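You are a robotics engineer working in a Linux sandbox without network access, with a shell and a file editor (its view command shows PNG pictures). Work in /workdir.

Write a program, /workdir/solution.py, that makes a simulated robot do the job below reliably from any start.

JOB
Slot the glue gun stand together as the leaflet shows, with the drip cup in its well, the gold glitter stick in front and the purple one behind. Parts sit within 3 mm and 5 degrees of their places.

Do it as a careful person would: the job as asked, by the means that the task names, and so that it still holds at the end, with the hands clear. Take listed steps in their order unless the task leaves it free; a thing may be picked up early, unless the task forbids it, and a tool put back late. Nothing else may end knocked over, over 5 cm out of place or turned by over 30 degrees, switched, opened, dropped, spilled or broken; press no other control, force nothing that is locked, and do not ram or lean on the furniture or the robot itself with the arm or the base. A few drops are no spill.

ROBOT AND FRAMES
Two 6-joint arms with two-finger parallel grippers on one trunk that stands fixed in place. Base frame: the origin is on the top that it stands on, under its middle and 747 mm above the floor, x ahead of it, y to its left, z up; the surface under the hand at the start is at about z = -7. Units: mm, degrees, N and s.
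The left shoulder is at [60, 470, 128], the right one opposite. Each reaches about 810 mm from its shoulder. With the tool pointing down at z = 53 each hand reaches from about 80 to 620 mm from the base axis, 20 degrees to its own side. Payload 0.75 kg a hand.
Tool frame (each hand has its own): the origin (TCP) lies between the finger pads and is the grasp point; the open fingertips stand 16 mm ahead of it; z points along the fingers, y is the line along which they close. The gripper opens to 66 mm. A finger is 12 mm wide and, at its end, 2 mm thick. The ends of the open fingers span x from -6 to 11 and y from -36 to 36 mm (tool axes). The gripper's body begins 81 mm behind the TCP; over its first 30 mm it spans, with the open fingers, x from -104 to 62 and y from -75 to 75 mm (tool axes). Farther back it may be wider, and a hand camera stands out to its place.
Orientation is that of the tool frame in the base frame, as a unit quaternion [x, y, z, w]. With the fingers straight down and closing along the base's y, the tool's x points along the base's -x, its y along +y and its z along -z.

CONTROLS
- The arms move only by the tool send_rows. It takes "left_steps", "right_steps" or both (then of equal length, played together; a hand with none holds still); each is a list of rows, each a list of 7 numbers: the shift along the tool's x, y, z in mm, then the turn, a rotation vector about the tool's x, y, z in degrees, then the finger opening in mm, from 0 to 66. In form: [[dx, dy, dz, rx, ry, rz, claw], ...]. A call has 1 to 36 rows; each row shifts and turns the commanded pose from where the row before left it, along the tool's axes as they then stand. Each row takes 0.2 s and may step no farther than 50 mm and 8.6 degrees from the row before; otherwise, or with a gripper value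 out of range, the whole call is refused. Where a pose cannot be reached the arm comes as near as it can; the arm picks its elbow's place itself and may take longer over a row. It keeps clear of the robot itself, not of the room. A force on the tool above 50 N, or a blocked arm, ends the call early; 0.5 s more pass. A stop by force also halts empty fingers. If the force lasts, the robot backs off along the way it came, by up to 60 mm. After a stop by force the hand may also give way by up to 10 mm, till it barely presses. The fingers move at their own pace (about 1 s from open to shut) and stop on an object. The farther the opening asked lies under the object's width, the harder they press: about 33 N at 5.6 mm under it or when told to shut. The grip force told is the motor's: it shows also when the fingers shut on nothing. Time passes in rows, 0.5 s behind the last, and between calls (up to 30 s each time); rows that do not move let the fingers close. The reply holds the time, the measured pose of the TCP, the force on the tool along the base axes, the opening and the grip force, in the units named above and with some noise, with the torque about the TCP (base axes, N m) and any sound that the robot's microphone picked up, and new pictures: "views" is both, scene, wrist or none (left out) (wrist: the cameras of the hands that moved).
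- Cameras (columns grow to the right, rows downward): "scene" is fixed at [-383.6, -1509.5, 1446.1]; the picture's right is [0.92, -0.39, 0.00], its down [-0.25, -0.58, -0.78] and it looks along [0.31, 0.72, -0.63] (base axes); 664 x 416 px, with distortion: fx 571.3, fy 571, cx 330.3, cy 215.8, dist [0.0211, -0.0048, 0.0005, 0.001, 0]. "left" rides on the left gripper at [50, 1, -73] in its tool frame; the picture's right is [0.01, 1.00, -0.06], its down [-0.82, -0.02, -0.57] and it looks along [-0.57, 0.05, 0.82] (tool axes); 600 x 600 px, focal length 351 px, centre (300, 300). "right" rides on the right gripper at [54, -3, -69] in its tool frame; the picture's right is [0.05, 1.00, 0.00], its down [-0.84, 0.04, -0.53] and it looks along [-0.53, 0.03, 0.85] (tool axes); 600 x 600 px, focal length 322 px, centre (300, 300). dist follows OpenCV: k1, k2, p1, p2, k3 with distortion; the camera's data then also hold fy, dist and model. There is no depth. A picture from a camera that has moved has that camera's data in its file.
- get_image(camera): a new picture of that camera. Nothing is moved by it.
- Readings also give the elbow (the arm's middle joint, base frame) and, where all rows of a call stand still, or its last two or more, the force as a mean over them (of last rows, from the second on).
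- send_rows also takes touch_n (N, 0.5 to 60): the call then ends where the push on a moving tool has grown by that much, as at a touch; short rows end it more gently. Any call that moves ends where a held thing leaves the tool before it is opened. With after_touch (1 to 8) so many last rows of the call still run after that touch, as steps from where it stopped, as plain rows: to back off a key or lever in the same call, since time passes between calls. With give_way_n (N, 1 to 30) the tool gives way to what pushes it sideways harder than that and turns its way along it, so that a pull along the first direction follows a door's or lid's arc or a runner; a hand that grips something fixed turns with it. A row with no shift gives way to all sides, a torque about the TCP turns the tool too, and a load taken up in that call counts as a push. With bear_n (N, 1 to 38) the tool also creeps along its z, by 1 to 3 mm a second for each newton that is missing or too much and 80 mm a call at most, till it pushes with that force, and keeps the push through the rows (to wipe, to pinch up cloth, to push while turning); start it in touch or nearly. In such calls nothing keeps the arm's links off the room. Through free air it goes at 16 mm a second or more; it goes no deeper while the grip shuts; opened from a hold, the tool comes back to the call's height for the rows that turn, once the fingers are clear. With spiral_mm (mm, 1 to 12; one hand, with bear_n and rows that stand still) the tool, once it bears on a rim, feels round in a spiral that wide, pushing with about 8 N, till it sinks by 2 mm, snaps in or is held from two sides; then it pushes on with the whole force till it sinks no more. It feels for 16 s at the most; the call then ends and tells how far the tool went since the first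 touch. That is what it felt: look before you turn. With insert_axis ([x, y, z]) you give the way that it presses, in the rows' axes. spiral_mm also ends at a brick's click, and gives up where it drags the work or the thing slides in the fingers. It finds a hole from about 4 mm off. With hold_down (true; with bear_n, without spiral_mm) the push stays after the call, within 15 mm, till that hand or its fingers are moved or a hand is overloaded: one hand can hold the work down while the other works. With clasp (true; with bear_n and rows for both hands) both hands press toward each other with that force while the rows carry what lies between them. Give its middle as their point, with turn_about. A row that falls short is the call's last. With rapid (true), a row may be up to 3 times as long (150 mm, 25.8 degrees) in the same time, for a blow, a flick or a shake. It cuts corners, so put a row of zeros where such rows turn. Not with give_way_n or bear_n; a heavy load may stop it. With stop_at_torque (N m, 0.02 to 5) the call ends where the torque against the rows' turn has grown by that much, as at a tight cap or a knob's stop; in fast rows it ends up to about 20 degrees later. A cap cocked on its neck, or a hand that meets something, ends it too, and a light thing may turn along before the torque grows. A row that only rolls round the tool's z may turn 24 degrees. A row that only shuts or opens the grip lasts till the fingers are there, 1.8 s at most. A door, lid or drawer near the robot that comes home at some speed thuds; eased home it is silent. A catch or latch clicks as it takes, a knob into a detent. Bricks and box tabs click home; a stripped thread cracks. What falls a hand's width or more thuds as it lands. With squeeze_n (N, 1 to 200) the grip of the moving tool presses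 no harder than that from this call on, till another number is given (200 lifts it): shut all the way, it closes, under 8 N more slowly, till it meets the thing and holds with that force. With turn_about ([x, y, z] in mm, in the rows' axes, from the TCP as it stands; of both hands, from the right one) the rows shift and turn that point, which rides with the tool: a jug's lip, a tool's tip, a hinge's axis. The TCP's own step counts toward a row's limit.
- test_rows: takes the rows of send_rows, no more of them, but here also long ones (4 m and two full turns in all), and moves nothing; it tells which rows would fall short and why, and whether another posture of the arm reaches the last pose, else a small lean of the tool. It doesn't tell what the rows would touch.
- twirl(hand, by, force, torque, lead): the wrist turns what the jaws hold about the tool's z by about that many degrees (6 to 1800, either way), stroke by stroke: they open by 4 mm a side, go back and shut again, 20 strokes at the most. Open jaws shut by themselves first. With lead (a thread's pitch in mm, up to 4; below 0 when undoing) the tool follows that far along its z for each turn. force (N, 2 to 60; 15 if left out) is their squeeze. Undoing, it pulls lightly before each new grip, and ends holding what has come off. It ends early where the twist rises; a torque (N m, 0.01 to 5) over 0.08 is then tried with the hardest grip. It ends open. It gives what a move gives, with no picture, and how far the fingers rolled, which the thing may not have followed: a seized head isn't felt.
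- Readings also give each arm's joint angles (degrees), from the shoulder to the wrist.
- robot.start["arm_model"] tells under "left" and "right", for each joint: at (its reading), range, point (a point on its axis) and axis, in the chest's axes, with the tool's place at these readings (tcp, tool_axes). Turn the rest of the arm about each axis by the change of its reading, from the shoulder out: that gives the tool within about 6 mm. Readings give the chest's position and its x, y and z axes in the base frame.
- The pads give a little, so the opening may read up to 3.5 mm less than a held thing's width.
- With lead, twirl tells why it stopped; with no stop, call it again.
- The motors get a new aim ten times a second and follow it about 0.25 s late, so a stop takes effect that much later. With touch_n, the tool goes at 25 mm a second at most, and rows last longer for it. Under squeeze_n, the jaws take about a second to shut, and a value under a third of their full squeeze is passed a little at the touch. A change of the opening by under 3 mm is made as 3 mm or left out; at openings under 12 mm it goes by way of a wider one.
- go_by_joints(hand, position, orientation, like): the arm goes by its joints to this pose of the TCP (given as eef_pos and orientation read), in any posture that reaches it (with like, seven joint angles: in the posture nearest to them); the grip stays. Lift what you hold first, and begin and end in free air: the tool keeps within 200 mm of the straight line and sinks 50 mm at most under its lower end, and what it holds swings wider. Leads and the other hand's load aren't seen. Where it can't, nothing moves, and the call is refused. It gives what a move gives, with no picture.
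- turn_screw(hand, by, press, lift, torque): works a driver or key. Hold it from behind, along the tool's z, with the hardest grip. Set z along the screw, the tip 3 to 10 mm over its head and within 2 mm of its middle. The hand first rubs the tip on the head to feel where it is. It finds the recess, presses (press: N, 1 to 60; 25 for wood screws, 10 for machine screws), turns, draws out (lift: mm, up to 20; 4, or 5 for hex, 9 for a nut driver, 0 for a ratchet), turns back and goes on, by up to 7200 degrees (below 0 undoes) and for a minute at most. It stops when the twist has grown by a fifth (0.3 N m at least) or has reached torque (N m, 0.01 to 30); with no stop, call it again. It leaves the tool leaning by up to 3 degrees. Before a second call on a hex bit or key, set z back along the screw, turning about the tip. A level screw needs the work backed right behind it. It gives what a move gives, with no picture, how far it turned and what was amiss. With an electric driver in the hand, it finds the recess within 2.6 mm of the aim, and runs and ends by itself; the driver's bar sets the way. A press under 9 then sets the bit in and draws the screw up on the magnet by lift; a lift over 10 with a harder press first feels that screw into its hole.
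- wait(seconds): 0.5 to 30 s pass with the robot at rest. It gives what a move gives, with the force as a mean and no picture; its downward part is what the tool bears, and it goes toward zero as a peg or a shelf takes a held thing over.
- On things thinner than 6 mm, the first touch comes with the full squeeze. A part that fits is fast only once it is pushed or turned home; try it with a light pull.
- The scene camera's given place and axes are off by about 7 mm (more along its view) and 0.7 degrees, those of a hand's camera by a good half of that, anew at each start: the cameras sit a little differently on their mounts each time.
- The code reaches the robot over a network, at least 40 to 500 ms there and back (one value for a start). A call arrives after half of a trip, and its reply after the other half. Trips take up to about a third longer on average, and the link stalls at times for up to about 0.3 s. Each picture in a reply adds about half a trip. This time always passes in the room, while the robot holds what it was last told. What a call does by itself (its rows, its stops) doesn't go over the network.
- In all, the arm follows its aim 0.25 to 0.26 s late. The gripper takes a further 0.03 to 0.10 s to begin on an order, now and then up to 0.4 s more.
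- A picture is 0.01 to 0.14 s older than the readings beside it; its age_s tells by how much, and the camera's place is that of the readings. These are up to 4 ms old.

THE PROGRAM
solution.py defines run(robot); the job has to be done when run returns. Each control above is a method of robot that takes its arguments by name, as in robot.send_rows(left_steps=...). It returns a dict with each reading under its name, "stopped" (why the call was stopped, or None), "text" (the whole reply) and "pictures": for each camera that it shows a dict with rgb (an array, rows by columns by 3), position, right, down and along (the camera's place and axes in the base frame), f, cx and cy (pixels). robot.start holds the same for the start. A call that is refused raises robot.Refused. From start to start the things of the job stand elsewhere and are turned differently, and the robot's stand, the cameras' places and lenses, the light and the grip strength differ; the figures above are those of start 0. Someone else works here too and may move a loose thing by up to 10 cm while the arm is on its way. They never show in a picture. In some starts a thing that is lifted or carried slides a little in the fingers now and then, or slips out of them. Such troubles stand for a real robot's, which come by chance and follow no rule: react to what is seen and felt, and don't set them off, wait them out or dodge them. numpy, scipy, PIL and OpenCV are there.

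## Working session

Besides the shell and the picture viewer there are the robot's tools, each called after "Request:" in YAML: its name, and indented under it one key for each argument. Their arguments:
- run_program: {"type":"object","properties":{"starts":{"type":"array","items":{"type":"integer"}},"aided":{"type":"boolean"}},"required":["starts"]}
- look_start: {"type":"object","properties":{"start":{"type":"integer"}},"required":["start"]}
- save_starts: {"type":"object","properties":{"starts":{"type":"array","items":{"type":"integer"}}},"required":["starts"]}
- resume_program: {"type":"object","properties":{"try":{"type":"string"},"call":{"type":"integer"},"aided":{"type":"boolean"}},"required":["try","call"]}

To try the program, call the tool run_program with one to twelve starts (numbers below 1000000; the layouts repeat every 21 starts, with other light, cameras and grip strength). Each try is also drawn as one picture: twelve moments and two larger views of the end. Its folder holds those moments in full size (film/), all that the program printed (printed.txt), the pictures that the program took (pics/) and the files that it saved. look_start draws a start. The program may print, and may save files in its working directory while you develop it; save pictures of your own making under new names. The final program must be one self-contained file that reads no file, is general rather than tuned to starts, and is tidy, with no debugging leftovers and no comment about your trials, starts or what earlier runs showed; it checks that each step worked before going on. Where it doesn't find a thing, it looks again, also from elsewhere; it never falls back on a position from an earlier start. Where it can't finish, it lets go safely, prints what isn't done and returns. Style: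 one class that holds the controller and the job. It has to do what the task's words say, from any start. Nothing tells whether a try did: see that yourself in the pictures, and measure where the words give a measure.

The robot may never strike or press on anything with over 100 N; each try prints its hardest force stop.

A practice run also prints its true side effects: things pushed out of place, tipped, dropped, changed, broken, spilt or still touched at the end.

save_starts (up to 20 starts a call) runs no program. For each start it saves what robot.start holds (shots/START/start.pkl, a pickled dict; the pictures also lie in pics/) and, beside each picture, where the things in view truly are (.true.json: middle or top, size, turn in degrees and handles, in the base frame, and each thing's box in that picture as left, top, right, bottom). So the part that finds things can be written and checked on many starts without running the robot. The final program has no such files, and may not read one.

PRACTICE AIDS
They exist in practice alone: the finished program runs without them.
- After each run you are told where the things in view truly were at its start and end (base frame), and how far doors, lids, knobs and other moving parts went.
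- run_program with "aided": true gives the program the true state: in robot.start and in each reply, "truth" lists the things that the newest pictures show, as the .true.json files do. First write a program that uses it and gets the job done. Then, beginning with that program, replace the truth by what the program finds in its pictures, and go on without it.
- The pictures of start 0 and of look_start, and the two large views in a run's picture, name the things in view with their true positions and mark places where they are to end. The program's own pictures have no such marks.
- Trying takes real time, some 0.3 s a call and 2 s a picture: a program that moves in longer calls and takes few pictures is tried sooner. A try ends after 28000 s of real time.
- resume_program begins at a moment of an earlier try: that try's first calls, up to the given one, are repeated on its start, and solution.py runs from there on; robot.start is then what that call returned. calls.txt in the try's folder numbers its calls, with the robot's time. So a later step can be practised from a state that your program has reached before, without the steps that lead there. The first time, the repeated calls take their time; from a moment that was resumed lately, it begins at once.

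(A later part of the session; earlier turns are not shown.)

```bash
cd /workdir && cat src/kit.py src/ctl.py
```

```text
def grips(point, width, opening, leans, closing=(0, 1, 0), cost=0.0, headings=(0, 180)):
    """Tool poses, in a part's frame, that put the pads' ends on either side of a point, leaning about that line."""
    x = np.cross(closing, (0, 0, 1) if closing[1] else (0, 1, 0))
    frame = pose(point, np.transpose([x, closing, np.cross(x, closing)]))
    return [Record(T=frame @ hand_pose((0, 0, 0), heading, lean) @ pose(-PAD), point=point, width=width,
                   opening=opening, cost=cost) for heading in headings for lean in leans]


def kit():
    """The loose parts in the leaflet's order.

    seat: where it belongs; gates: the heights over the seat at which it has to find an opening; slots: where else it
    fits; holds: grips to seat it with; catches: grips to pick it up with however it lies; alike: turns that leave it
    the same; cover: how much of it shows its colour at the least.
    """
    def part(name, solids, colour, seat, **more):
        middle = solids[0].box.mean(0)[np.argsort(solids[0].axes)]
        return Record(**{**dict(name=name, solids=solids, colour=colour, seat=seat, middle=middle, squeeze=200,
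                                cover=0.6, round=False, alike=[np.eye(4)], slots=[], T=None, done=False, tries=0),
                         **more})

    def by_faces(*points):
        return [hold for x, z in points for hold in grips((x, 0, z), 6, 22, all_round, cost=1)]

    def by_edges(closing, *places):
        return [hold for x, z, width in places
                for hold in grips((x, 0, z), width, min(width + 14, 66), all_round, closing, 1.5)]

    def rest(height):
        return dict(gates=[33, 14], slots=[pose((*xy, -14), yaw=90) for xy in REST_RACKS],
                    alike=[np.eye(4), pose(yaw=180)], holds=grips((0, 0, height - 25), 6, 20, from_above),
                    catches=by_faces((25, height - 10), (27, 24), (0, 11))
                    + by_edges((0, 0, 1), (30, height / 2, height), (0, height / 2 - 8, height - 16)))

    from_above, all_round = (0, 10, 20, 30, 40, -12), range(-165, 181, 15)
    side_seats = [pose((20, y, -12)) for y in (22, -22)]
    side = dict(gates=[12], holds=grips((1, 0, 46), 6, 24, from_above),
                catches=by_faces((-32, 30), (32, 42), (20, 14), (5, 60))
                + by_edges((0, 0, 1), (-7, 41, 58)) + by_edges((1, 0, 0), (20, 3, 30), (-27, 3, 20)))
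    sides = [pose((*xy, -14)) for xy in SIDE_RACKS]
    spins = [pose(yaw=yaw) for yaw in range(0, 360, 30)]
    cup = dict(gates=[13], round=True, alike=spins, squeeze=14, cover=0.35,
               holds=grips((0, 0, 24), 45, 62, from_above, headings=[0]),
               catches=[hold for z in (7, 14, 21) for hold in grips((0, 0, z), 45, 62, all_round, headings=[0])])
    stick_seats, sticks = ([pose((*xy, -13)) for xy in holes] for holes in (STICK_HOLES, STICK_RACKS))
    stick = dict(gates=[13], round=True, cover=0.35,
                 alike=spins + [pose((0, 0, 100), turn([0, 180, 0])) @ spin for spin in spins],
                 holds=grips((0, 0, 74), 11, 30, from_above + (50, -30, -45), headings=[0]),
                 catches=[hold for z in (50, 70, 88) for hold in grips((0, 0, z), 11, 24, all_round, headings=[0])])
    return [part("back side", SIDE, "wood", side_seats[0], slots=sides[::-1] + side_seats[1:], **side),
            part("front side", SIDE, "wood", side_seats[1], slots=sides + side_seats[:1], **side),
            part("nozzle rest", NOZZLE_REST, "pink", pose((-10, 0, 16), yaw=90), **rest(50)),
            part("barrel rest", BARREL_REST, "green", pose((48, 0, 36), yaw=90), **rest(56)),
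            part("drip cup", CUP, "teal", pose((*WELL, -13)), **cup),
            part("gold stick", STICK, "gold", stick_seats[0], slots=sticks + stick_seats[1:], **stick),
            part("purple stick", STICK, "purple", stick_seats[1], slots=sticks[::-1] + stick_seats[:1], **stick)]


JOINTS = [0, 1, 3, 4, 5, 6]  # the readings' third joint is fixed
PLAY = np.array([0.12, 0.7, 0.25, 0.15, 0.15, 0.15])  # degrees by which friction holds each joint back
SAG = np.array([0, 0.45, 0, 0, 0, 0])
MOST_TRAIL = np.array([8, 8, 12, 2, 2, 2])
TRAVEL_Z = 155


class Setback(Exception):
    """A step did not work out."""


class StandBuilder:
    """Drives the two arms and builds the stand. Poses are in the stand's frame and at the kit's nominal size."""

    def __init__(self, robot):
        self.robot = robot
        self.arms = self.left, self.right = self.new_arm("left", 8), self.new_arm("right", 23)
        self.take_readings(robot.start)
        # What the pictures calibrate: the base's x, y, turn and z, the kit's size, the board's x, y and turn,
        # and for each arm the offsets of its joints, of its foot and of its camera.
        self.state = np.r_[315, -50, -90, 20, 0.97, 315, -50, -90, np.zeros(30)]
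        offsets = [1.2, 0.5, 0.5, 3, 2.5, 2.5] + [3] * 3 + [0.3] * 3 + [0.4] * 3
        spread = np.diag([60, 120, 6, 10, 0.05, 0.8, 0.8, 0.4] + offsets * 2)
        spread[5:8, :3] = spread[:3, :3]
        self.doubt = spread @ spread.T
        self.base = Record(solids=BASE, T=np.eye(4))
        self.racks = Record(solids=RACKS, T=np.eye(4))
        self.parts = kit()

    def new_arm(self, name, slot):
        start = self.robot.start
        model, chest = start["arm_model"][name], np.array(start["chest position"])
        home = pose(model["tcp"] + chest, Rotation.from_matrix(np.transpose(model["tool_axes"])).as_matrix())
        mount = inv(home) @ self.camera_reading(start["pictures"][name])
        zero = np.array(model["at"])[JOINTS]
        points = np.array(model["point"])[JOINTS] + chest
        return Record(name=name, side=1 if name == "left" else -1, slot=slot, home=home, zero=zero, points=points,
                      axes=unit(np.array(model["axis"])[JOINTS]), limits=np.array(model["range"])[JOINTS],
                      wrist=apply(inv(home), points[4]), span=length(points[[1, 4]] - points[2]).sum(),
                      told_mount=mount, mount=mount, view=None, aim=home, goal=zero, way=np.zeros(6),
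                      trail=np.zeros(6), claw=66.0, part=None, plan=None, grip=np.eye(4))

    @property
    def holder(self):
        return next((arm for arm in self.arms if arm.part), None)

    def other(self, arm):
        return self.right if arm is self.left else self.left

    # ------------------------------------------------------------ readings and calibration

    @staticmethod
    def camera_reading(picture):
        axes = np.transpose([picture["right"], picture["down"], picture["along"]])
        return pose(picture["position"], Rotation.from_matrix(axes).as_matrix())

    def take_readings(self, reply):
        for arm in self.arms:
            T = pose(reply[arm.name + "_eef_pos"], Rotation.from_quat(reply[arm.name + "_orientation"]).as_matrix())
            told = np.array(reply[arm.name + "_joint angles"])[JOINTS]
            near, rates = forward(arm, told)  # the pose's reading refines the rounded angles
            arm.q = told + np.linalg.solve(rates.T @ rates + np.eye(6), rates.T @ step_to(T, near))
            arm.width = reply[arm.name + "_grip_width"]
            arm.force = np.array(reply.get(arm.name + "_mean force", reply[arm.name + "_ft_force"]))

    @property
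    def size(self):
        return self.state[4]

    def to_stand(self, T, state=None):
        x, y, yaw, z, size = (self.state if state is None else state)[:5]
        T = inv(pose((x, y, z), yaw=yaw)) @ T
        return pose(T[:3, 3] / size, T[:3, :3])

    def tool(self, arm, q=None, state=None, camera=False):
        """Where the tool, or its camera, truly is at these joint readings."""
        own = (self.state if state is None else state)[arm.slot:arm.slot + 15]
        T = nudged(forward(arm, (arm.q if q is None else q) + own[:6])[0], own[6:9])
        return self.to_stand(T @ nudged(arm.mount, own[9:], PAD) if camera else T, state)

    def board(self, state):
        return self.to_stand(pose((*state[5:7], state[3]), yaw=state[7]), state)

    def joints_for(self, arm, T, near=None, spare=3.0):
        """The joint readings that truly put the tool at T, or None if it is out of reach."""
        (x, y, yaw, z, size), own = self.state[:5], self.state[arm.slot:arm.slot + 15]
        T = nudged(pose((x, y, z), yaw=yaw) @ pose(T[:3, 3] * size, T[:3, :3]), -own[6:9])
        out = apply(T, arm.wrist) - arm.points[1]
        if length(out) > arm.span:
            return None
        if near is None:
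            near = np.array([np.arctan2(out[1], out[0]) / DEG * arm.axes[0, 2], 10, 80, 0, 70, 0])
            seed, rates = forward(arm, near)
            near[5] = step_to(T, seed)[3:] @ rates[3:, 5]
        q = inverse(arm, T, near + own[:6])
        if q is None or q[4] < 12 + spare:
            return None
        q = q - own[:6]
        low = arm.limits[:, 0] + spare + [0, 0, 15 + spare, 0, 0, 0]
        return q if (q > low).all() and (q < arm.limits[:, 1] - spare).all() else None

    def reaches(self, arm, *poses):
        return all(self.joints_for(arm, T, spare=5) is not None for T in poses)

    def calibrate(self, arm, view, body, least=(0.5, 40)):
        """A Kalman step that takes in where a picture shows the base or the racks.

        True if it shows them, False if they aren't where they should be, None if they are out of its view.
        """
        edges = seen_edges(view, body, body.T, self.things())
        if len(edges.at) < least[1]:
            return None
        middle = pose(apply(inv(body.T), edges.at.mean(0)))

        def expected(state):
            def place(s):
                where = self.board(s) if body is self.racks else np.eye(4)
                return view.T @ inv(self.tool(arm, view.q, s, camera=True)) @ where @ middle
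            T = place(state)
            return T, np.transpose([step_to(place(state + 1e-4 * one), T) / 1e-4 for one in np.eye(len(state))])

        state, (T, rates) = self.state, expected(self.state)
        sigma = np.minimum(2 * np.sqrt(np.diag(rates @ self.doubt @ rates.T)), [10, 10, 14, 3, 3, 4])
        seen = fit_body([view], body, body.T, sigma, self.things(), middle[:3, 3])
        dbg("   cal", "base" if body is self.base else "racks", "m%.2f n%d" % (seen.match, seen.count), seen.step)  #DBG
        if seen.match < least[0]:
            return False
        for _ in range(3):
            gain = self.doubt @ rates.T @ np.linalg.inv(rates @ self.doubt @ rates.T + seen.doubt)
            before, state = state, self.state + gain @ (step_to(seen.T @ middle, T) + rates @ (state - self.state))
            doubt = self.doubt - gain @ rates @ self.doubt
            if abs(state - before).max() < 2:
                break
            T, rates = expected(state)
        for part in self.parts:
            if part.T is not None and (abs(part.T[:2, 3]) > [100, 55]).any():
                part.T = self.board(state) @ inv(self.racks.T) @ part.T
        self.state, self.doubt, self.racks.T = state, (doubt + doubt.T) / 2, self.board(state)
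        view.T = self.tool(arm, view.q, camera=True)
        return True

    def loosen(self, first, *spread):
        """Lets some of the calibration change: joints have backlash, and the base has play between its cleats."""
        index = first + np.arange(len(spread))
        self.doubt[index, index] += np.square(spread)

    # ------------------------------------------------------------ moving

    def send(self, arm, path, rest=0, **options):
        """Sends the arm through these joint angles, each joint led by its play in the way that it turns."""
        rows, aims, at = [], [], arm.aim
        for q in path:
            arm.way, arm.goal = np.clip(arm.way + (q - arm.goal) / 0.1, -1, 1), q
            for T in between(at, forward(arm, q - SAG + arm.way * PLAY)[0], 48, 8.3):
                step = inv(at) @ T
                shift, spin = np.round(step[:3, 3], 1), np.round(turn_of(step), 2)  # as fine as the robot takes them
                at = at @ pose(shift, turn(spin))
                rows.append([*shift.tolist(), *spin.tolist(), arm.claw])
                aims.append(at)
        rows, aims = rows + [[0.0] * 6 + [arm.claw]] * rest, aims + [at] * rest
        for i in range(0, len(rows), 36):
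            reply = self.robot.send_rows(**{arm.name + "_steps": rows[i:i + 36]}, **options)
            self.take_readings(reply)
            arm.aim = aims[i:i + 36][-1]
            if reply["stopped"] or "out of reach" in reply["text"]:
                dbg("STOP", arm.name, reply["stopped"], "reach" in reply["text"], step_to(forward(arm, arm.q)[0], arm.aim))  #DBG
                arm.aim, arm.goal = forward(arm, arm.q)[0], arm.q
                raise Setback(f"the {arm.name} hand was stopped")

    def route(self, arm, poses, speed=28.0, start=None):
        """The joint angles along straight lines through the poses, or None if one is out of reach."""
        path = [arm.goal if start is None else start]
        for goal in poses:
            for T in between(self.tool(arm, path[-1]), goal, speed, 7):
                path.append(self.joints_for(arm, T, path[-1], spare=-2 if len(path) < 4 else 0))
                if path[-1] is None:
                    return None
        return path[1:]

    def go(self, arm, *poses, speed=28.0):
        path = self.route(arm, poses, speed)
        if path is None:
            raise Setback(f"the {arm.name} hand can't reach")
        self.send(arm, path)

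    def tip(self, arm):
        """The pose of the part that a hand holds, or else of its tool."""
        return self.tool(arm) @ arm.grip

    def creep(self, arm, T, gain=0.7, speed=3.0):
        """Moves the tip to T, allowing for what it trailed by in the moves before. Returns what it misses T by."""
        self.go(arm, nudged(T, arm.trail) @ inv(arm.grip), speed=speed)
        miss = step_to(T, self.tip(arm))
        arm.trail = np.clip(arm.trail + np.multiply(gain, miss), -MOST_TRAIL, MOST_TRAIL)
        dbg("  creep z %.1f" % T[2, 3], "miss", miss, "trail", arm.trail[:3], "F", arm.force)  #DBG
        return miss

    def overhead(self, arm, T, height):
        """The pose at that height over T, drawn toward the shoulder as far as the arm needs it."""
        inward = unit((self.to_stand(pose(arm.points[0]))[:3, 3] - T[:3, 3]) * [1, 1, 0])
        rise = max(height - T[2, 3], 0)
        for share in np.linspace(0, 0.5, 6):
            over = nudged(raised(T, rise), inward * rise * share)
            if self.reaches(arm, over):
                break
        return over

    def passable(self, arm, poses, obstacles):
        if arm.part:
            load = np.vstack([apply(T @ arm.grip, arm.part.solids[0].at[::3]) for T in poses])
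            if (load[:, 2] - self.floor(load)).min() < 25 or KDTree(obstacles).query(load)[0].min() < 25:
                return False
        return all(self.clearance(T, round(arm.claw), obstacles) > 18 for T in poses)

    def travel(self, arm, T):
        """Up, across and down to T; a part is carried no higher than its way needs."""
        arm.trail, obstacles = np.zeros(6), self.obstacles(arm.part)
        for height in range(60 if arm.part else TRAVEL_Z, 300, 15):
            up, over = (self.overhead(arm, X, height) for X in (self.tool(arm, arm.goal), T))
            rise, q = self.route(arm, [up]), self.joints_for(arm, over, spare=0)
            if rise is None or q is None:
                continue
            by_joints = list(np.linspace(rise[-1], q, int(abs(q - rise[-1]).max() / 5) + 2)[1:])
            for across in filter(None, (self.route(arm, [over], start=rise[-1]), by_joints)):
                down = self.route(arm, [T], start=across[-1])
                if down and self.passable(arm, [up] + [self.tool(arm, q) for q in across], obstacles):
                    return self.send(arm, rise + across + down)
        raise Setback(f"the {arm.name} hand has no free way")

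    def set_claw(self, arm, opening, **options):
        if opening != arm.claw:
            arm.claw = float(opening)
            self.send(arm, [], rest=3, **options)

    # ------------------------------------------------------------ seeing

    def picture(self, arm):
        picture = self.robot.get_image(camera=arm.name)["pictures"][arm.name]
        image = cv2.GaussianBlur((picture["rgb"].astype("f4") / 255) ** 2.2, (0, 0), 0.6)
        free = np.zeros(image.shape[:2], bool)
        free[4:-4, 4:-4] = True
        return Record(image=image, free=free, f=picture["f"], centre=np.array([picture["cx"], picture["cy"]]) - 0.5,
                      maps=None, q=arm.q)

    def find_mount(self, arm, view):
        """Where the camera sits on the hand, from the fingers in its picture."""
        shares = [(1, 0, 0.03, 0.8, 40), (1, 2, 0.2, 0.8, 12), (3, 4, 0.05, 0.6, 40)]
        at, along = np.hstack([[line[a] + np.linspace(*share)[:, None] * (line[b] - line[a]),
                                np.tile(unit(line[b] - line[a]), (share[2], 1))]
                               for line in finger_lines(arm.width) for a, b, *share in shares])

        def edges_at(v, motion):
            points = apply(motion, at)
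            uv = project(v, points)
            keep = pick(v.free, uv)
            normal = unit((project(v, points + along) - uv)[:, ::-1] * [1, -1])
            return Record(at=points[keep], uv=uv[keep], normal=normal[keep])

        view.T = arm.told_mount
        seen = fit([view], edges_at, (0, 0, 10), [4, 4, 4, 0.1, 0.1, 0.3])
        dbg("mount", arm.name, seen.step, seen.match)  #DBG
        if seen.match > 0.45:
            arm.mount = inv(seen.motion) @ arm.told_mount
        return seen.match > 0.45

    def mask_hands(self, arm, view, both=True):
        mask = np.zeros(view.free.shape, "u1")
        own = Record(T=arm.mount, f=view.f, centre=view.centre)
        for line, side in zip(finger_lines(arm.width), (1, -1)):
            uv = project(own, [line[0] * 2 - line[1], *line, line[-1] + [0, side * 80, 0]])
            cv2.fillPoly(mask, [np.vstack([uv, uv[-1] + [0, 1500], uv[0] + [0, 900]]).astype("i4")], 1)
        if both:
            other = self.other(arm)
            for block in hand_blocks(round(other.width)):
                corners = apply(self.tool(other), block.points / self.size)
                for face in block.simplices:
                    fill(mask, view, corners[face])
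        view.free = view.free & ~grown(mask, 4)

    def guess_camera(self, view):
        """The camera's pose, shifted so that the base-shaped patch of wood in its picture lies at the origin."""
        xs, ys = np.arange(-330, 330, 3), np.arange(-180, 180, 3)
        points = np.dstack([*np.meshgrid(xs, ys), np.zeros((len(ys), len(xs)))])
        uv = project(view, points)
        seen = pick(view.free, uv)
        warmth = pick(hues(view.image).sum(2), uv)
        if seen.sum() < 500:
            return view.T
        wood = seen * np.where(warmth > np.percentile(warmth[seen], 25) + 1.3, 1, -1)
        pattern = np.pad(np.ones((35, 64), "f4"), 8, constant_values=-0.6)
        row, column = np.unravel_index(np.argmax(cv2.filter2D(wood.astype("f4"), -1, pattern)), wood.shape)
        return nudged(view.T, -points[row, column])

    def things(self):
        for arm in self.arms:
            if arm.part:
                arm.part.T = self.tip(arm)
        return [self.base, self.racks] + [part for part in self.parts if part.T is not None]

    def look(self, arm, first=False):
        """A picture from a hand's camera, with the camera's pose found from the base and the racks in it."""
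        view = self.picture(arm)
        mounted = not first or self.find_mount(arm, view)
        self.loosen(arm.slot, 0.04, 0.04, 0.05, 0.12, 0.12, 0.12)
        view.T = self.tool(arm, camera=True)
        self.mask_hands(arm, view, both=not first)
        if first:
            guess = self.guess_camera(view)
            for farther in (1, 1.06, 0.94, 1.12, 0.88):
                view.T = pose(guess[:3, 3] * farther, guess[:3, :3])
                view.placed = mounted and self.calibrate(arm, view, self.base, (0.65, 200))
                if view.placed:
                    break
        else:
            view.placed = self.calibrate(arm, view, self.base)
            if view.placed is False:
                doubt = self.doubt.copy()
                self.loosen(0, 3, 3, 2)
                view.placed = self.calibrate(arm, view, self.base)
                self.doubt = self.doubt if view.placed else doubt
        if (view.placed or not first) and not self.holder:
            self.calibrate(arm, view, self.racks)
        board = silhouette(view, RACKS[-1:], self.racks.T) & view.free & ~silhouette(view, BASE, np.eye(4))
        if board.sum() > 15000 or arm.view is None:
            tint = np.median(view.image[board if board.any() else view.free], 0)
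            view.tint = tint / tint.mean()
        else:
            view.tint = arm.view.tint
        hue = hues(cv2.GaussianBlur(view.image, (0, 0), 0.7) / view.tint)
        view.hue = np.argmin([(hue[..., 0] - a) ** 2 + (hue[..., 1] - b) ** 2 for _, a, b in HUES], 0)
        arm.view = view
        dbg_look(self, arm, view)  #DBG
        return view
```

```bash
cd /workdir && sed -n 1,270p src/job.py
```

```text
    def viewpoint(self, arm, target, heading, distance, slant, obstacles):
        """A tool pose from which the camera sees a point, slant degrees from above, or None."""
        heading = 90 - arm.side * heading
        sight = turn([0, 0, heading]) @ [np.sin(slant * DEG), 0, -np.cos(slant * DEG)]
        for off_centre in (14, 24, 4, -8):
            T = hand_pose((0, 0, 0), heading, slant + off_centre - 35)
            T[:3, 3] = target - distance * sight - T[:3, :3] @ arm.mount[:3, 3]
            if self.reaches(arm, T, raised(T, max(TRAVEL_Z - T[2, 3], 0))) and self.clearance(T, 66, obstacles) > 35:
                return T
        return None

    def park(self, arm, *clear_of):
        """Takes a hand to its own end of the board, which it overlooks, and away from these poses of the other."""
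        x, y, _ = self.to_stand(pose((300, 0, 0)))[:3, 3]
        out = max([270 - arm.side * x / 3] + [260 - arm.side * drawn_back(T, mm)[0, 3]
                                              for T in clear_of for mm in (0, 160)])
        T = hand_pose((-arm.side * out, y, 220), 90 - arm.side * 85)
        if length(step_to(T, self.tool(arm))) > 25 or arm.claw < 66:
            self.travel(arm, T)
            self.set_claw(arm, 66)

    def survey(self):
        """Finds the base with each hand's camera, and so calibrates the arms. Returns the views that show it."""
        for arm in sorted(self.arms, key=lambda a: -self.tool(a)[2, 3]):
            self.park(arm)
        spots = [(200, 0, 230, 85, -12), (130, -20, 200, 60, -10), (330, 0, 230, 85, -10), (60, 0, 200, 85, 0)]
        views = []
        for arm in self.arms:
            good = [view for view in [self.look(arm, first=True)] if view.placed]
            for x, y, z, heading, lean in spots:
                T = hand_pose((-arm.side * x, y, z), 90 - arm.side * heading, lean)
                if len(good) < 2 and self.reaches(arm, T):
                    self.travel(arm, T)
                    good += [view for view in [self.look(arm, first=not good)] if view.placed]
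            if not good:
                raise Setback("the stand's base can't be found")
            self.park(arm)
            views += good
        return views

    def views_of(self, target):
        """Up to three close views of a point, from different sides."""
        near = self.left if target[0] < self.to_stand(pose((300, 0, 0)))[0, 3] else self.right
        views, obstacles = [], self.obstacles(None)
        for arm, heading, distance, slant in ((self.other(near), 70, 290, 35), (near, 20, 260, 35), (near, 85, 240, 10),
                                              (near, 115, 270, 35), (near, 60, 290, 42), (near, 30, 340, 50)):
            T = self.viewpoint(arm, target, heading, distance, slant, obstacles)
            if T is not None and len(views) < 3:
                self.park(self.other(arm), T)
                self.travel(arm, T)
                views.append(self.look(arm))
        return views

    # ------------------------------------------------------------ finding the parts

    def evidence(self, view, part):
        """The pixels that show the part's colour, those where it would show if it were there, and a vote for each."""
        own, bare = coloured(view, part.colour), view.free.copy()
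        for thing in self.things()[2:]:
            if thing is not part:
                hidden = grown(silhouette(view, thing.solids, thing.T), 2)
                bare &= ~hidden if thing.colour == part.colour else ~hidden | own
        base = silhouette(view, BASE, np.eye(4))
        fixed = grown(base | silhouette(view, RACKS[:-1], self.racks.T), 3)
        likely = own & bare
        if part.colour == "wood":  # the sides differ from the base and the racks only by being paler
            image = cv2.GaussianBlur(view.image, (0, 0), 1)
            paleness = np.log(image.sum(2) + 0.01) / 2 - hues(image) @ [1, 0.5]
            usual = np.percentile(paleness[base & likely], 40) if (base & likely).sum() > 1500 else np.inf
            likely, bare = likely & (~fixed | (paleness > usual + 0.25)), bare & ~fixed
        votes = cv2.GaussianBlur(np.select([likely, bare, view.free], [1, -0.8, -0.25], -0.05).astype("f4"), (0, 0), 2)
        return Record(own=own & bare, bare=bare, fixed=fixed, likely=likely, votes=votes)

    @staticmethod
    def overlap(views, proofs, part, T):
        """How well the part at T covers the pixels of its colour around it. Wood in front of wood gets the doubt."""
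        met, union = (110, 150) if part.colour == "wood" else (0, 40)
        for view, proof in zip(views, proofs):
            shape = silhouette(view, part.solids, T)
            met += (shape & proof.own).sum()
            union += (grown(shape, 12) & proof.own | shape & proof.bare & ~proof.fixed).sum()
        return met / union

    def confirm(self, views, part, T, sigma, proofs=None):
        """Fits the part near T and judges the fit by edges and colour."""
        sigma, things = np.multiply(sigma, [1, 1, 1, 1, 1, 0.001 if part.round else 1]), self.things()
        seen = fit_body(views, part, T, sigma, things, part.middle)
        seen.cover = self.overlap(views, proofs or [self.evidence(view, part) for view in views], part, seen.T)
        taken = any(twin is not part and twin.colour == part.colour and length(step_to(twin.T, seen.T)) < 12
                    for twin in things[2:])
        seen.good = seen.match > 0.5 and seen.count > 40 and seen.cover > part.cover and not taken
        dbg("   confirm", part.name, "m%.2f n%d c%.2f" % (seen.match, seen.count, seen.cover), seen.T[:3, 3], turn_of(seen.T), seen.good)  #DBG
        if seen.good: dbg_fit(views, part, seen.T)  #DBG
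        return seen

    @staticmethod
    def resting(T, mm, degrees):
        """The doubt in the pose of a part that rests on something, in its own axes: little in height and tilt."""
        up, slack = abs(T[2, :3]), 0.4 if abs(T[2, 2]) > 0.999 else 1.2
        return np.r_[mm + (slack - mm) * up, 1.5 * slack + (degrees - 1.5 * slack) * up]

    @staticmethod
    def patches(views, proofs, around=None):
        """Up to two points on or beside the board at which the views agree that the part's colour shows."""
        grid = np.stack(np.mgrid[-470:470:5, -230:215:5, -20:90:15], -1)
        shows, sees = sum(pick(np.dstack([grown(grown(proof.likely, -1), 7), view.free]), project(view, grid)).T * 1
                          for view, proof in zip(views, proofs))
        score, points = gaussian_filter((shows / (sees + 1)).T ** 3, (3, 3, 0.7), mode="nearest"), []
        if around is not None:
            score[length(grid - around) > 100] = 0
        while len(points) < 2 and score.max() > 0.03:
            points.append(grid[np.unravel_index(score.argmax(), score.shape)])
            score[length((grid - points[-1])[..., :2]) < 70] = 0
        return points

    def spot(self, views, part, around=None):
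        """The part's pose, or None: where it was last seen, in a slot, or in any attitude where its colour shows."""
        proofs = [self.evidence(view, part) for view in views]
        for T in [part.T] * (part.T is not None) + [self.racks.T @ slot for slot in part.slots] + [part.seat]:
            if self.overlap(views, proofs, part, T) > 0.25:
                seen = self.confirm(views, part, T, self.resting(T, 2, 2), proofs)
                if seen.good and seen.match > 0.58:
                    return seen.T
        for point in self.patches(views, proofs, around):
            guesses = search_poses(views, [proof.votes for proof in proofs], part, point)[:8]
            fits = [self.confirm(views, part, T, [3, 3, 3, 5, 5, 5], proofs) for T in guesses]
            for flip in (0, 180) * part.round:
                T = pose(point, turn([flip, 0, 0])) @ pose(-part.middle)
                fits.append(self.confirm(views, part, T, [5, 5, 7, 8, 8, 8], proofs))
            best = max(fits, key=lambda seen: seen.match + seen.cover / 2)
            if part.round and abs(best.T[2, 2]) < 0.9:
                best.T = best.T @ pose(yaw=np.arctan2(best.T[2, 1], best.T[2, 0]) / DEG)
            best = self.confirm(views, part, best.T, [2, 2, 2, 3, 3, 3], proofs)
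            if best.good and best.match > 0.55:
                return best.T
        return None

    def take_stock(self, views):
        for part in self.parts:
            T = None if part.done else self.spot(views, part)
            part.T = part.T if T is None else T

    def find(self, part, views):
        """Looks closely where the part's colour shows and where it was last seen, then all over the board."""
        places = [apply(part.T, part.middle) * [1, 1, 0]] if part.T is not None else []
        places += [np.array([x, y, 0]) for x in (0, -170, 170, -340, 340) for y in (-50, 110)]
        visited = []
        for _ in range(16):
            patches = self.patches(views, [self.evidence(view, part) for view in views])[:1] if views else []
            targets = [p for p in patches + places if all(length((p - old)[:2]) > 35 for old in visited)]
            if not targets:
                break
            visited.append(targets[0])
            dbg("find", part.name, targets[0])  #DBG
            views = self.views_of(targets[0])
            T = self.spot(views, part, targets[0]) if views else None
            if T is not None:
                part.T = T
                return views
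        part.T = None
        raise Setback(f"the {part.name} can't be found")

    # ------------------------------------------------------------ planning the grips

    def obstacles(self, part):
        """Points on the edges of everything but this part."""
        return np.vstack([LEAFLET] + [apply(thing.T, solid.at) for thing in self.things() if thing is not part
                                      for solid in thing.solids])

    def floor(self, points):
        """The height of the base, the racks, the board or the table under each point."""
        level = np.full(len(points), TABLE_Z)
        for body in (self.base, self.racks):
            x, y, _ = apply(inv(body.T), points).T
            for (x0, y0, _), (x1, y1, top) in (solid.box for solid in body.solids):
                level[(x > x0 - 2) & (x < x1 + 2) & (y > y0 - 2) & (y < y1 + 2) & (level < top)] = top
        return level

    def hand(self, T, opening):
        return apply(T, hand_points(opening) / self.size)

    def gap(self, T, opening, points):
        """How far the hand at T stays from these points, up to 40 mm."""
        points, gap = apply(inv(T), points) * self.size, 40
        points = points[(abs(points - [-18, 0, -112]) < [135, 116, 168]).all(1)]
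        for planes in (block.equations for block in hand_blocks(opening)):
            gap = (planes[:, :3] @ points.T + planes[:, 3:]).max(0).min(initial=gap)
        return gap

    def clearance(self, T, opening, obstacles):
        hand = self.hand(T, opening)
        return min(self.gap(T, opening, obstacles), (hand[:, 2] - self.floor(hand)).min())

    def strain(self, arm, T, *on_the_way):
        """How near its ends the arm is at T; infinite if that, or a pose on the way there, is out of reach."""
        q = self.joints_for(arm, T, spare=6)
        if q is None or not self.reaches(arm, *on_the_way):
            return np.inf
        return np.maximum([55 - q[2], abs(q[3]) - 70, 35 - q[4], abs(q[5]) - 60], 0) @ [1 / 8, 1 / 20, 1 / 5, 1 / 30]

    def options(self, part, where, holds):
        """The ways in which the hands can grip the part when it is at that pose, each with its ease; best first."""
        obstacles = np.vstack([self.obstacles(part), apply(where, part.solids[0].at)])
        obstacles = obstacles[length(obstacles - where[:3, 3]) < 300]
        graze = 5 if abs(where[2, 2]) < 0.8 else 0  # a part that lies is taken with the fingertips on what is under it
        options = []
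        for hold in holds:
            best = {}
            for alike in part.alike:
                T = lifted(where @ alike @ hold.T, graze)
                lean = 180 - tilt_of(T)
                gap = self.clearance(T, hold.opening, obstacles) if lean < 62 else 0
                for arm in self.arms if gap > 1 else ():
                    ease = min(gap, 3) + min(gap, 7) / 2 - lean / 15 - hold.cost - self.strain(arm, T, lifted(T, 70))
                    if ease > (best[arm.name].ease if arm.name in best else -np.inf):
                        best[arm.name] = Record(arm=arm, hold=hold, alike=alike, ease=ease, seat=None)
            options += best.values()
        return sorted(options, key=lambda option: -option.ease)

    def meeting(self, part, giver, hold):
        """How, and where in the air, the other hand can take the part from a hand's grip; or None."""
        taker, busy = self.other(giver.arm), self.hand(giver.hold.T, giver.hold.opening)
        middle = np.r_[self.to_stand(pose((290, 0, 0)))[:2, 3], 175]
        plans = []
        for alike in part.alike:
            held, T = giver.hold.T, alike @ hold.T
            if held[:3, 2] @ T[:3, 2] > 0.3 or self.gap(T, hold.opening, part.solids[0].at) < 2:
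                continue
            gap = min(self.gap(T, hold.opening, busy), self.gap(held, giver.hold.opening, self.hand(T, hold.opening)))
            across = unit(held[:3, 2] - T[:3, 2]) * giver.arm.side
            down = unit(held[:3, 2] + T[:3, 2] + 0.02 * held[:3, 0])
            for swing in range(-180, 180, 30) if gap > 6 else ():
                rot = turn([swing, 0, 0]) @ Rotation.align_vectors([[1, 0, 0], [0, 0, -1]], [across, down])[0].as_matrix()
                at = pose(middle, rot) @ pose(-part.middle)
                if min(tilt_of(at @ held), tilt_of(at @ T)) > 85:
                    strain = sum(self.strain(arm, at @ X, drawn_back(at @ X, 70))
                                 for arm, X in ((giver.arm, held), (taker, T)))
                    plans.append(Record(arm=taker, hold=hold, alike=alike, at=at, seat=None, ease=min(gap, 15) - strain))
        return max((plan for plan in plans if plan.ease > -np.inf), key=lambda plan: plan.ease, default=None)

    def relay(self, part, giver, finals, passes):
        """The first of so many passes from hand to hand that end in one of the final grips, or None."""
        if passes == 1:
            for final in finals:
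                plan = self.meeting(part, giver, final.hold) if final.arm is not giver.arm else None
                if plan:
                    plan.seat = part.seat @ final.alike
                    return plan
        elif any(final.arm is giver.arm for final in finals):
            for hold in sorted(part.catches, key=lambda hold: hold.cost + hold.T[:3, 2] @ giver.hold.T[:3, 2] / 5):
                plan = self.meeting(part, giver, hold)
                if plan and self.relay(part, plan, finals, 1):
                    return plan
        return None

    def plan_grip(self, part):
        """The next grip on the part's way to its seat: one that seats it, or else one from which it is passed on."""
        holder, holds = self.holder, part.holds
        if holder:
            holds = holds + [Record(**{**vars(holder.plan.hold), "T": inv(holder.grip)})]
            starts = [Record(arm=holder, hold=holds[-1], alike=np.eye(4), ease=6, seat=None)]
        else:
            starts = self.options(part, part.T, holds)
        finals = self.options(part, part.seat, holds)
        direct = max((Record(**{**vars(start), "seat": part.seat @ final.alike, "ease": start.ease + final.ease})
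                      for start in starts for final in finals if start.arm is final.arm and start.hold is final.hold),
                     key=lambda plan: plan.ease, default=None)
        if direct and direct.ease > 3:
            return direct
```

```bash
cd /workdir && sed -n 271,520p src/job.py; cat src/devhook.py; cat build.sh; cat exp/e3.py
```

```text
        if not holder:
            starts += self.options(part, part.T, part.catches)
        best_end = {final.arm.side: final.ease for final in finals[::-1]}
        ways = [(start.ease + best_end.get(start.arm.side * (-1) ** passes, -np.inf) - 2 * passes, start, passes)
                for start in starts for passes in (1, 2)]
        for ease, start, passes in sorted(ways, key=lambda way: -way[0])[:30]:
            if ease > (direct.ease if direct else -np.inf):
                plan = self.relay(part, start, finals, passes)
                if plan:
                    dbg("  passes", passes, ease, len(starts), len(finals))  #DBG
                    return plan if holder else start
        if not direct:
            raise Setback(f"no grip brings the {part.name} to its place")
        return direct

    # ------------------------------------------------------------ taking a part

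    def take(self, part, plan):
        """Grips the part where it rests, or takes it over from the other hand."""
        arm, hold, giver = plan.arm, plan.hold, self.holder
        dbg("plan", part.name, arm.name, "lean %.0f" % (180 - tilt_of((plan.at if giver else part.T) @ plan.alike @ hold.T)), hold.point, "w", hold.width, "over" if giver else "", "final" if plan.seat is not None else "", float(plan.ease))  #DBG
        back = drawn_back if giver else lifted
        if giver:
            self.park(arm)
            self.travel(giver, plan.at @ inv(giver.grip))
            giver.grip = giver.grip @ plan.alike
            part.T = self.tip(giver)
            self.travel(arm, nudged(back(part.T @ hold.T, 60), [-60 * arm.side, 0, 0]))
            self.go(arm, back(part.T @ hold.T, 60))
        else:
            part.T = part.T @ plan.alike
            self.park(self.other(arm), *(T @ hold.T for T in (part.T, plan.seat) if T is not None))
            self.travel(arm, back(part.T @ hold.T, 60))
        for distances, mm in (((42, 12), 3), ((6, 0), 1.5)):
            sigma = np.full(6, 1.4 * mm) if giver else self.resting(part.T, mm, 1.2 * mm)
            seen = self.confirm([self.look(arm)], part, part.T, sigma)
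            dbg("   take step", seen.step)  #DBG
            if not (seen.match > 0.5 if giver else seen.good):
                raise Setback(f"the {part.name} is not where it was")
            part.T, arm.claw = seen.T, float(hold.opening)
            if giver:
                giver.grip = inv(self.tool(giver)) @ seen.T
            for distance in distances:
                self.creep(arm, back(part.T @ hold.T, distance), 1 if distance > 10 else 0.6, 8 if distance > 10 else 3)
        self.set_claw(arm, 0, squeeze_n=part.squeeze)
        dbg("grip", arm.width, step_to(self.tool(arm), part.T @ hold.T), arm.force)  #DBG
        arm.plan = plan
        if not self.holding(arm):
            for other in part.catches:
                other.cost += other.point == hold.point
            self.let_go(arm, back)
            raise Setback(f"the grip missed the {part.name}")
        arm.part, arm.grip = part, inv(self.tool(arm)) @ part.T
        arm.grip[1, 3] -= apply(arm.grip, hold.point)[1]
        if giver:
            self.let_go(giver, drawn_back)
            self.go(giver, nudged(self.tool(giver), [-60 * giver.side, 0, 0]))
            self.park(giver)
        else:
            self.go(arm, lifted(self.tool(arm, arm.goal), 24), speed=4)

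    def holding(self, arm):
        width = arm.plan.hold.width * self.size
        return abs(arm.width + 1 - width) < 2.8 + 0.04 * width

    def let_go(self, arm, back=lifted):
        """Takes the strain off the part, opens and draws back."""
        arm.way, arm.goal = np.zeros(6), arm.q
        self.send(arm, [arm.q])
        self.things()
        arm.part, arm.grip = None, np.eye(4)
        self.set_claw(arm, arm.plan.hold.opening)
        self.go(arm, back(self.tool(arm), 55), speed=8)
        self.set_claw(arm, 66)

    def set_down(self, arm):
        """Lays the part that a hand holds on a free spot of the board."""
        part, obstacles, spots = arm.part, self.obstacles(arm.part), []
        for x, y, heading in itertools.product(range(-340, 341, 40), (-70, 0, 95, 140), (20, 80)):
            T = hand_pose((x, y, 0), 90 - arm.side * heading)
            if abs((T @ arm.grip)[2, 2]) > 0.7:
                up = (T @ arm.grip)[:3, 2] * np.sign((T @ arm.grip)[2, 2])
                T[:3, :3] = Rotation.align_vectors([[0, 0, 1]], [up])[0].as_matrix() @ T[:3, :3]
            load = apply(T @ arm.grip, part.solids[0].at[::4])
            drop = [0, 0, BOARD_Z - load[:, 2].min()]
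            spots.append((nudged(T, drop), load + drop))
        tree = KDTree(obstacles)
        T, _ = max(spots, key=lambda spot: min(tree.query(spot[1])[0].min(), 30) - self.strain(arm, spot[0])
                   + min(self.gap(spot[0], 66, obstacles), 20) - 10 * self.floor(spot[1]).max())
        self.travel(arm, raised(T, 30))
        self.creep(arm, raised(T, 10) @ arm.grip, 1, 6)
        self.creep(arm, raised(T, -1) @ arm.grip, 0)
        self.let_go(arm)

    # ------------------------------------------------------------ putting a part in its seat

    def post_watcher(self, arm, entry):
        """Takes the free hand to where its camera adds most to what the working hand's sees of the part."""
        watcher, part, things = self.other(arm), arm.part, self.things()
        obstacles = np.vstack([self.obstacles(None)]
                              + [self.hand(raised(entry, z) @ inv(arm.grip), 66) for z in (-30, 10, 50)])

        def certainty(owner, T):
            view = Record(T=T @ owner.mount, f=owner.view.f, centre=owner.view.centre,
                          free=np.pad(np.ones(np.subtract(owner.view.free.shape, 20), bool), 10))
            self.mask_hands(owner, view)
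            edges = seen_edges(view, part, raised(entry, 14), things), seen_edges(view, self.base, np.eye(4), things)
            rates = [(pixel_rates(view, e.at, entry[:3, 3]) * e.normal[..., None]).sum(1) for e in edges]
            return np.linalg.inv(sum(np.linalg.inv(r.T @ r + least * np.eye(6)) for r, least in zip(rates, (0.01, 4))))

        own, choices = certainty(arm, raised(entry, 14) @ inv(arm.grip)), []
        for heading, slant in itertools.product((95, 65, 45, 25), (52, 38)):
            for distance in (260, 300, 350, 420):
                T = self.viewpoint(watcher, entry[:3, 3] + [0, 0, 10], heading, distance, slant, obstacles)
                if T is not None:
                    choices.append((np.trace(np.linalg.inv(own + certainty(watcher, T))[:2, :2]), T))
                    break
        if choices:
            self.travel(watcher, min(choices, key=lambda choice: choice[0])[1])

    def watch(self, arm, doubt, both=True):
        """Measures how the part sits in the hand, and the hand over the base."""
        part, views = arm.part, [self.look(a) for a in [self.other(arm)] * both + [arm]]
        for mm, degrees in ((doubt, doubt), (5, 8), (10, 16)):
            seen = self.confirm(views, part, self.tip(arm), np.repeat([mm, degrees], 3))
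            dbg("   watch step", seen.step, "sd", np.sqrt(np.diag(seen.doubt)))  #DBG
            if seen.match > 0.55 and self.holding(arm):
                arm.grip = inv(self.tool(arm)) @ seen.T
                return
        raise Setback(f"the {part.name} can't be made out in the hand")

    def on_slope(self, arm, T, height):
        """A pose on a slanting approach to T, along which the arm's first joint keeps turning one way."""
        across = unit(step_to(self.tool(arm, arm.q + [0.1, 0, 0, 0, 0, 0]), self.tool(arm))[:3])
        return nudged(raised(T, height), across * 0.35 * np.clip(height - 3, 0, 18))

    def pass_gate(self, arm, gate, in_air):
        """Lines the part up over an opening and lowers it in, lifting it again whenever it lands on the rim."""
        stale = in_air
        for attempt in range(10):
            if in_air:
                self.creep(arm, self.on_slope(arm, gate, 24), 0, 8)
                self.creep(arm, self.on_slope(arm, gate, 14), 0.4 if attempt else 1, 6)
            elif attempt:
                self.creep(arm, raised(gate, 12), 0)
            if stale:
                self.watch(arm, 1.5)
            for height in (8, 3):
                miss = self.creep(arm, self.on_slope(arm, gate, height) if in_air else raised(gate, height),
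                                  [0.55, 0.55, 0.4 * in_air, 0, 0, 0.55])
            stale = abs(miss[:2]).max() < 0.9 + 0.1 * attempt
            if stale:
                self.loosen(0, 0.3, 0.3, 0.2)
                short = -self.creep(arm, raised(gate, -7), 0, 2)[2]
                if short < 1.5 or short < 3.8 and -self.creep(arm, raised(gate, -11), 0, 2)[2] < 3.5:
                    return
                self.creep(arm, raised(gate, 8), 0, 5)
            dbg("  RETRY gate", "rim" if stale else "")  #DBG
        raise Setback(f"the {arm.part.name} won't go in")

    def put(self, arm):
        part, seat = arm.part, arm.plan.seat
        entry = raised(seat, part.gates[0])
        self.park(self.other(arm), entry @ inv(arm.grip))
        self.travel(arm, raised(entry, 32) @ inv(arm.grip))
        self.post_watcher(arm, entry)
        self.watch(arm, 3)
        for height in part.gates:
            self.pass_gate(arm, raised(seat, height), height == part.gates[0])
        for push in (2, 6):
            if self.creep(arm, raised(seat, -push), 0)[2] + push > -1.2:
                break
        dbg("pushed", step_to(self.tip(arm), seat), arm.force)  #DBG
        self.let_go(arm)
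        self.loosen(0, 0.4, 0.4, 0.3)
        if not self.seated([self.look(a) for a in (self.other(arm), arm)], part):
            raise Setback(f"the {part.name} doesn't sit right")

    def seated(self, views, part):
        """Checks whether the views show the part in its seat."""
        seen = self.confirm(views, part, part.seat, [1.2, 1.2, 2, 1.5, 1.5, 1.5])
        dbg("RESULT", part.name, seen.step, "m%.2f" % seen.match)  #DBG
        part.done = seen.good and length(seen.step[:3] * [1, 1, 0.7]) < 2.6 and length(seen.step[3:]) < 3.5
        if part.done:
            part.T = seen.T
        return part.done

    # ------------------------------------------------------------ the job

    def clear_hands(self):
        """Lifts the hands off the work and parks those that hold nothing."""
        for arm in sorted(self.arms, key=lambda a: a.part is not None):
            if arm.part and not self.holding(arm):
                self.things()
                arm.part, arm.grip = None, np.eye(4)
            if self.holder and not arm.part:
                self.go(arm, drawn_back(self.tool(arm), 50), speed=10)
            elif self.tool(arm)[2, 3] < 120:
                self.go(arm, lifted(self.tool(arm), 50), speed=8)
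            if not arm.part:
                self.park(arm)

    def place(self, part):
        if not self.holder:
            views = [self.look(arm) for arm in self.arms]
            if part.tries > 1 or part.T is None or abs(part.T[2, 2]) < 0.99:
                views = self.find(part, views)
                if self.seated(views, part):
                    return
            self.take_stock(views)
        for _ in range(5):
            plan = self.plan_grip(part)
            if plan.arm is self.holder:
                plan.arm.plan = plan
            else:
                self.take(part, plan)
            if plan.seat is not None:
                return self.put(plan.arm)
            self.watch(plan.arm, 3, both=False)
        raise Setback(f"the {part.name} can't be turned upright")

    def attempt(self, step, *arguments):
        """Runs a step and tells whether it worked."""
        try:
            step(*arguments)
            return True
        except (Setback, self.robot.Refused) as setback:
            print(setback)
            dbg("SETBACK", setback)  #DBG
            return False

    def build(self):
        self.take_stock(self.survey())
        for part in self.parts:
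            while not part.done:
                part.tries += 1
                if part.tries > 6:
                    return print("not done:", part.name)
                held = self.holder
                worked = self.attempt(self.place, part)
                self.attempt(self.clear_hands)
                if not worked and held and self.holder:
                    self.attempt(self.set_down, self.holder)
                    self.attempt(self.clear_hands)


def run(robot):
    StandBuilder(robot).build()


import pickle as _pk, time as _time, os as _os
np.set_printoptions(precision=2, suppress=True, linewidth=200)
_L = Record(f=None, calls=[], n=0, views=[], t0=_time.time())
def yaw_of(T): return np.arctan2(T[1, 0], T[0, 0]) / DEG
def dbg(*a):
    if _L.f is None: _L.f = open(_os.environ.get('DBG', 'dbg.txt'), 'w')
    print('[%d]' % len(_L.calls), *[('%.2f' % x if isinstance(x, float) else x) for x in a], file=_L.f, flush=True)
def dbg_look(job, arm, view):
    view.n = _L.n - 1
    dbg('look #%d' % view.n, arm.name, 'k%.3f' % job.size, 'board', step_to(job.racks.T, np.eye(4))[[0,1,5]])
    _L.views.append(dict(n=view.n, T=view.T, f=view.f, centre=view.centre, free=np.packbits(view.free), parts=[(p.name, p.T) for p in job.parts], hand=arm.name, racks=job.racks.T, tint=view.tint))
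def dbg_fit(views, part, T):
    for v in views:
        for d in _L.views:
            if d['n'] == v.n: d['parts'] = [(n, T if n == part.name else X) for n, X in d['parts']]
class _Spy:
    def __init__(s, r): s.r = r; s.start = r.start; s.Refused = r.Refused
    def __getattr__(s, name):
        def call(**k):
            r = getattr(s.r, name)(**k)
            c = {a: b for a, b in r.items() if a != 'pictures'}
            c['pictures'] = {h: {**p, 'rgb': cv2.imencode('.png', p['rgb'])[1]} for h, p in r.get('pictures', {}).items()}
            _L.n += len(c['pictures']); _L.calls.append((name, k, c))
            for ln in r['text'].split('\n'):
                if not ln.startswith(('t:', 'left_', 'right_', 'chest', 'left joints', 'right joints', 'taken')): dbg('TEXT', ln)
            return r
        return call
_run = run
def run(robot):
    try: _run(_Spy(robot))
    finally:
        dbg('real time', _time.time() - _L.t0, 'cpu', _time.process_time())
        _pk.dump((robot.start, _L.calls, _L.views), open(_os.environ.get('DUMP', 'calls.pkl'), 'wb'))
#!/bin/bash
# build.sh [final]
cd /workdir
if [ "$1" = final ]; then cat src/{core,shapes,kit,ctl,job}.py | grep -v '#DBG' > solution.py
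else cat src/{core,shapes,kit,ctl,job,devhook}.py $1 > solution.py; fi
python -c "import ast;ast.parse(open('solution.py').read())"; wc -l solution.py

def _drops(self):
    self.survey()
    rng = np.random.default_rng(int(abs(self.robot.start['left_eef_pos'][0] * 977 + self.robot.start['right_eef_pos'][1] * 131)))
    for p in self.parts: p.cover = min(p.cover, .45)
    order = [self.parts[i] for i in (0, 1, 4, 2, 3, 5, 6)]
    for part in order:
        try:
            self.find(part); plan = self.plan_grasp(part); self.take(part, plan); arm = plan.arm
            send = self.send
            def cut(a, path, **k):
                n = int(len(path) * rng.uniform(.15, 1)) + 1
                send(a, path[:n]); raise StopIteration
            self.send = cut
            try: self.travel(arm, raised(plan.seat, part.gates[0] + 32) @ inv(arm.grip))
            except StopIteration: pass
            self.send = send
            dbg('DROP', part.name, self.tip(arm)[:3, 3])
            self.set_claw(arm, plan.hold.width * self.size + 6); self.set_claw(arm, 66)
            arm.part, arm.grip, part.T = None, np.eye(4), None
            self.parts = [p for p in self.parts if p is not part]
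            self.park(arm)
        except Setback as e:
            dbg('SETBACK', e); self.recover()
    dbg('SCAN')
    for arm in self.arms:
        self.look(arm)
        for x, y, h, s in ((200, 0, 80, 15), (200, 0, 30, 35), (100, 40, 110, 35), (60, 0, 30, 35), (30, 0, 80, 15), (-30, 0, 80, 40)):
            T = self.viewpoint(arm, np.array([-arm.side * x, y, 0]), 90 - arm.side * h, 260, s)
            if T is not None:
                self.park(self.other(arm), T); self.travel(arm, T); self.look(arm)
        self.park(arm)
StandBuilder.build = _drops
```

```bash
cd /workdir && cat t8.py replay.py ds.py t16.py; ls runs | tail -30; ls old
```

```text
import pickle,json,time,os
os.environ['DBG']='/tmp/dbg.txt'
from solution import *
class R:
    Refused=Exception
    def __init__(s,st): s.start=st
    def get_image(s,camera): return s.start
for s in range(20):
    st=pickle.load(open(f'shots/{s}/start.pkl','rb'));T=json.load(open(f'shots/{s}/pics/000_scene.true.json'))['things']
    b=[t for t in T if t['name']=='stand base'][0];tr=[*b['centre'][:2],b['yaw'],b['foot_top_z'][1],b['size'][0]/200]
    j=StandBuilder(R(st));t=time.time();pl=[int(bool(j.look(a,first=True).placed)) for a in j.arms];t1=time.time();err=j.state[:5]-tr
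    if not any(pl): j.state[:5]=tr;j.state[5:8]=tr[:3]
    o=''
    for p,T in zip(j.parts,[p.racks[i] if p.racks else pose((-150,110,-18)) for p,i in zip(j.parts,(0,0,1,0,0,0,0))]): p.T=T
    for p in j.parts:
        try: q=j.plan_grasp(p);o+=' %s%d/%.0f(%.0f)'%(q.arm.name[0],round(np.arccos(-q.hold.T[2,2])/DEG),yaw_of(q.seat@q.hold.T)+180,q.ease);p.T=q.seat
        except Setback: o+=' X'
    print(s,pl,err,step_to(j.racks.T,np.eye(4))[[0,1,5]],o,'%.1f %.1f'%(t1-t,time.time()-t1))
# replay.py RUN : re-executes the current solution against the recorded replies (as far as calls are of the same kind)
import sys,pickle,glob,os,numpy as np,cv2
os.environ['DBG']='/tmp/dbg.txt';os.environ['DUMP']='/tmp/calls.pkl'
class End(BaseException): pass
class Replay:
    class Refused(Exception): pass
    def __init__(s,run,upto=10**9):
        d=glob.glob('/workdir/runs/%s'%run)[0]
        s.start,s.calls,_=pickle.load(open(d+'/calls.pkl','rb'));s.i=0;s.upto=upto
    def __getattr__(s,name):
        def call(**k):
            if s.i>=min(len(s.calls),s.upto) or s.calls[s.i][0]!=name: raise End(s.i)
            r=dict(s.calls[s.i][2]);s.i+=1
            r['pictures']={h:{**p,'rgb':cv2.imdecode(p['rgb'],1)} for h,p in r['pictures'].items()}
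            return r
        return call
def replay(run,upto=10**9):
    import solution as S
    job=S.StandBuilder(S._Spy(Replay(run,upto)))
    try: job.build()
    except End as e: print('replayed to',e)
    return S,job
if __name__=='__main__': replay(sys.argv[1],int(sys.argv[2]) if len(sys.argv)>2 else 10**9)
# dataset helpers for the dropped-part runs
import os,re,time,pickle,glob,sys
os.environ['DBG']='/tmp/dbg.txt'
import solution as S
from solution import *
import dev
class R:
    def __init__(s,st): s.start=st
NAMES={'stand side':0,'nozzle rest':2,'barrel rest':3,'drip cup':4,'gold glitter stick':5,'purple glitter stick':6}
def getviews(run,ns=None):
    d=glob.glob('/workdir/runs/'+run)[0];st,calls,vs=pickle.load(open(d+'/calls.pkl','rb'))
    pics=[(p,c.get('truth')) for _,_,c in calls for p in c['pictures'].values()];out=[]
    if ns is None: ns=[int(x) for x in re.findall(r'look #(\d+)',open(d+'/dbg.txt').read().split('SCAN')[1])]
    for v in vs:
        if v['n'] in ns:
            rgb=cv2.imdecode(pics[v['n']][0]['rgb'],1)
            w=Record(**{**v,'rgb':rgb,'image':dev.prep(rgb),'free':np.unpackbits(v['free']).reshape(600,600)>0,'maps':None,'truth':pics[v['n']][1]});out.append(w)
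    j=StandBuilder(R(st));j.racks.T=out[-1].racks
    for w in out:
        hue = hues(cv2.GaussianBlur(w.image, (0, 0), 0.7) / w.tint)
        w.hue = np.argmin([(hue[..., 0] - a) ** 2 + (hue[..., 1] - b) ** 2 for _, a, b in HUES], 0)
    return j,out
def truths(views):
    T={}
    for v in views:
        for t in (v.truth['things'] if isinstance(v.truth,dict) else v.truth): T[t['name'],tuple(np.round(np.array(t['centre'])/15))]=t
    T=list(T.values());W,k=dev.truthW(T)
    return [(NAMES[t['name']],apply(inv(W),t['centre'])/k,t.get('tilt')) for t in T if t['name'] in NAMES]
def nearest(views,c,n=3):
    def q(v):
        pts=c+np.c_[circle(0,0,35,12),np.zeros(12)];return pick(v.free,project(v,pts)).mean()**2/length(v.T[:3,3]-c)
    return sorted(views,key=q)[::-1][:n]
def tile(v,part,T,c,h=75,extra=None):
    im=dev.draw(v,[] if T is None else [Record(solids=part.solids,T=T)],[],1);uv=599-project(v,c)
    r=int(70*v.f/length(v.T[:3,3]-c))
    if extra is not None: im=np.dstack([np.clip(extra[::-1,::-1]*127+128,0,255).astype('u1')]*3)
    return cv2.resize(cv2.getRectSubPix(im,(2*r,2*r),tuple(map(float,uv))),(2*h,2*h),interpolation=cv2.INTER_AREA)
def sheet(ims,cols,f='/tmp/m.png'):
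    while len(ims)%cols: ims.append(ims[0]*0)
    cv2.imwrite(f,np.vstack([np.hstack(ims[i:i+cols]) for i in range(0,len(ims),cols)]))
S.dbg_fit=lambda *a:None
from ds import *
ims=[];res=[]
for s in (0,2,9,10,15,18):
    j,views=getviews('013_start%d'%s);o=''
    for i,c,tilt in sorted(truths(views),key=lambda t:t[0]):
        p=j.parts[i];vs=nearest(views,c);t=time.time();T=j.spot(vs,p,c)
        m=open('/tmp/dbg.txt').read().split('\n')[-2].split()[4]
        o+=' | %s %s'%(p.name[:3],m)+(' None' if T is None else ' e%.0f t%.0f'%(length(apply(T,p.middle)-c),abs(tilt-tilt_of(T))))+' %.0fs'%(time.time()-t)
        ims.append(tile(vs[0],p,T,c,70));res.append((s,i,T))
    print(s,o)
sheet(ims,11);pickle.dump(res,open('/workdir/exp/res.pkl','wb'))
010_start0
010_start13
010_start3
010_start8
011_start13
011_start2
011_start4
011_start5
011_start6
011_start7
011_start8
011_start9
012_start1066
012_start107
012_start1172
012_start1278
012_start218
012_start324
012_start430
012_start536
012_start642
012_start748
012_start854
012_start960
013_start0
013_start10
013_start15
013_start18
013_start2
013_start9
src_012
```

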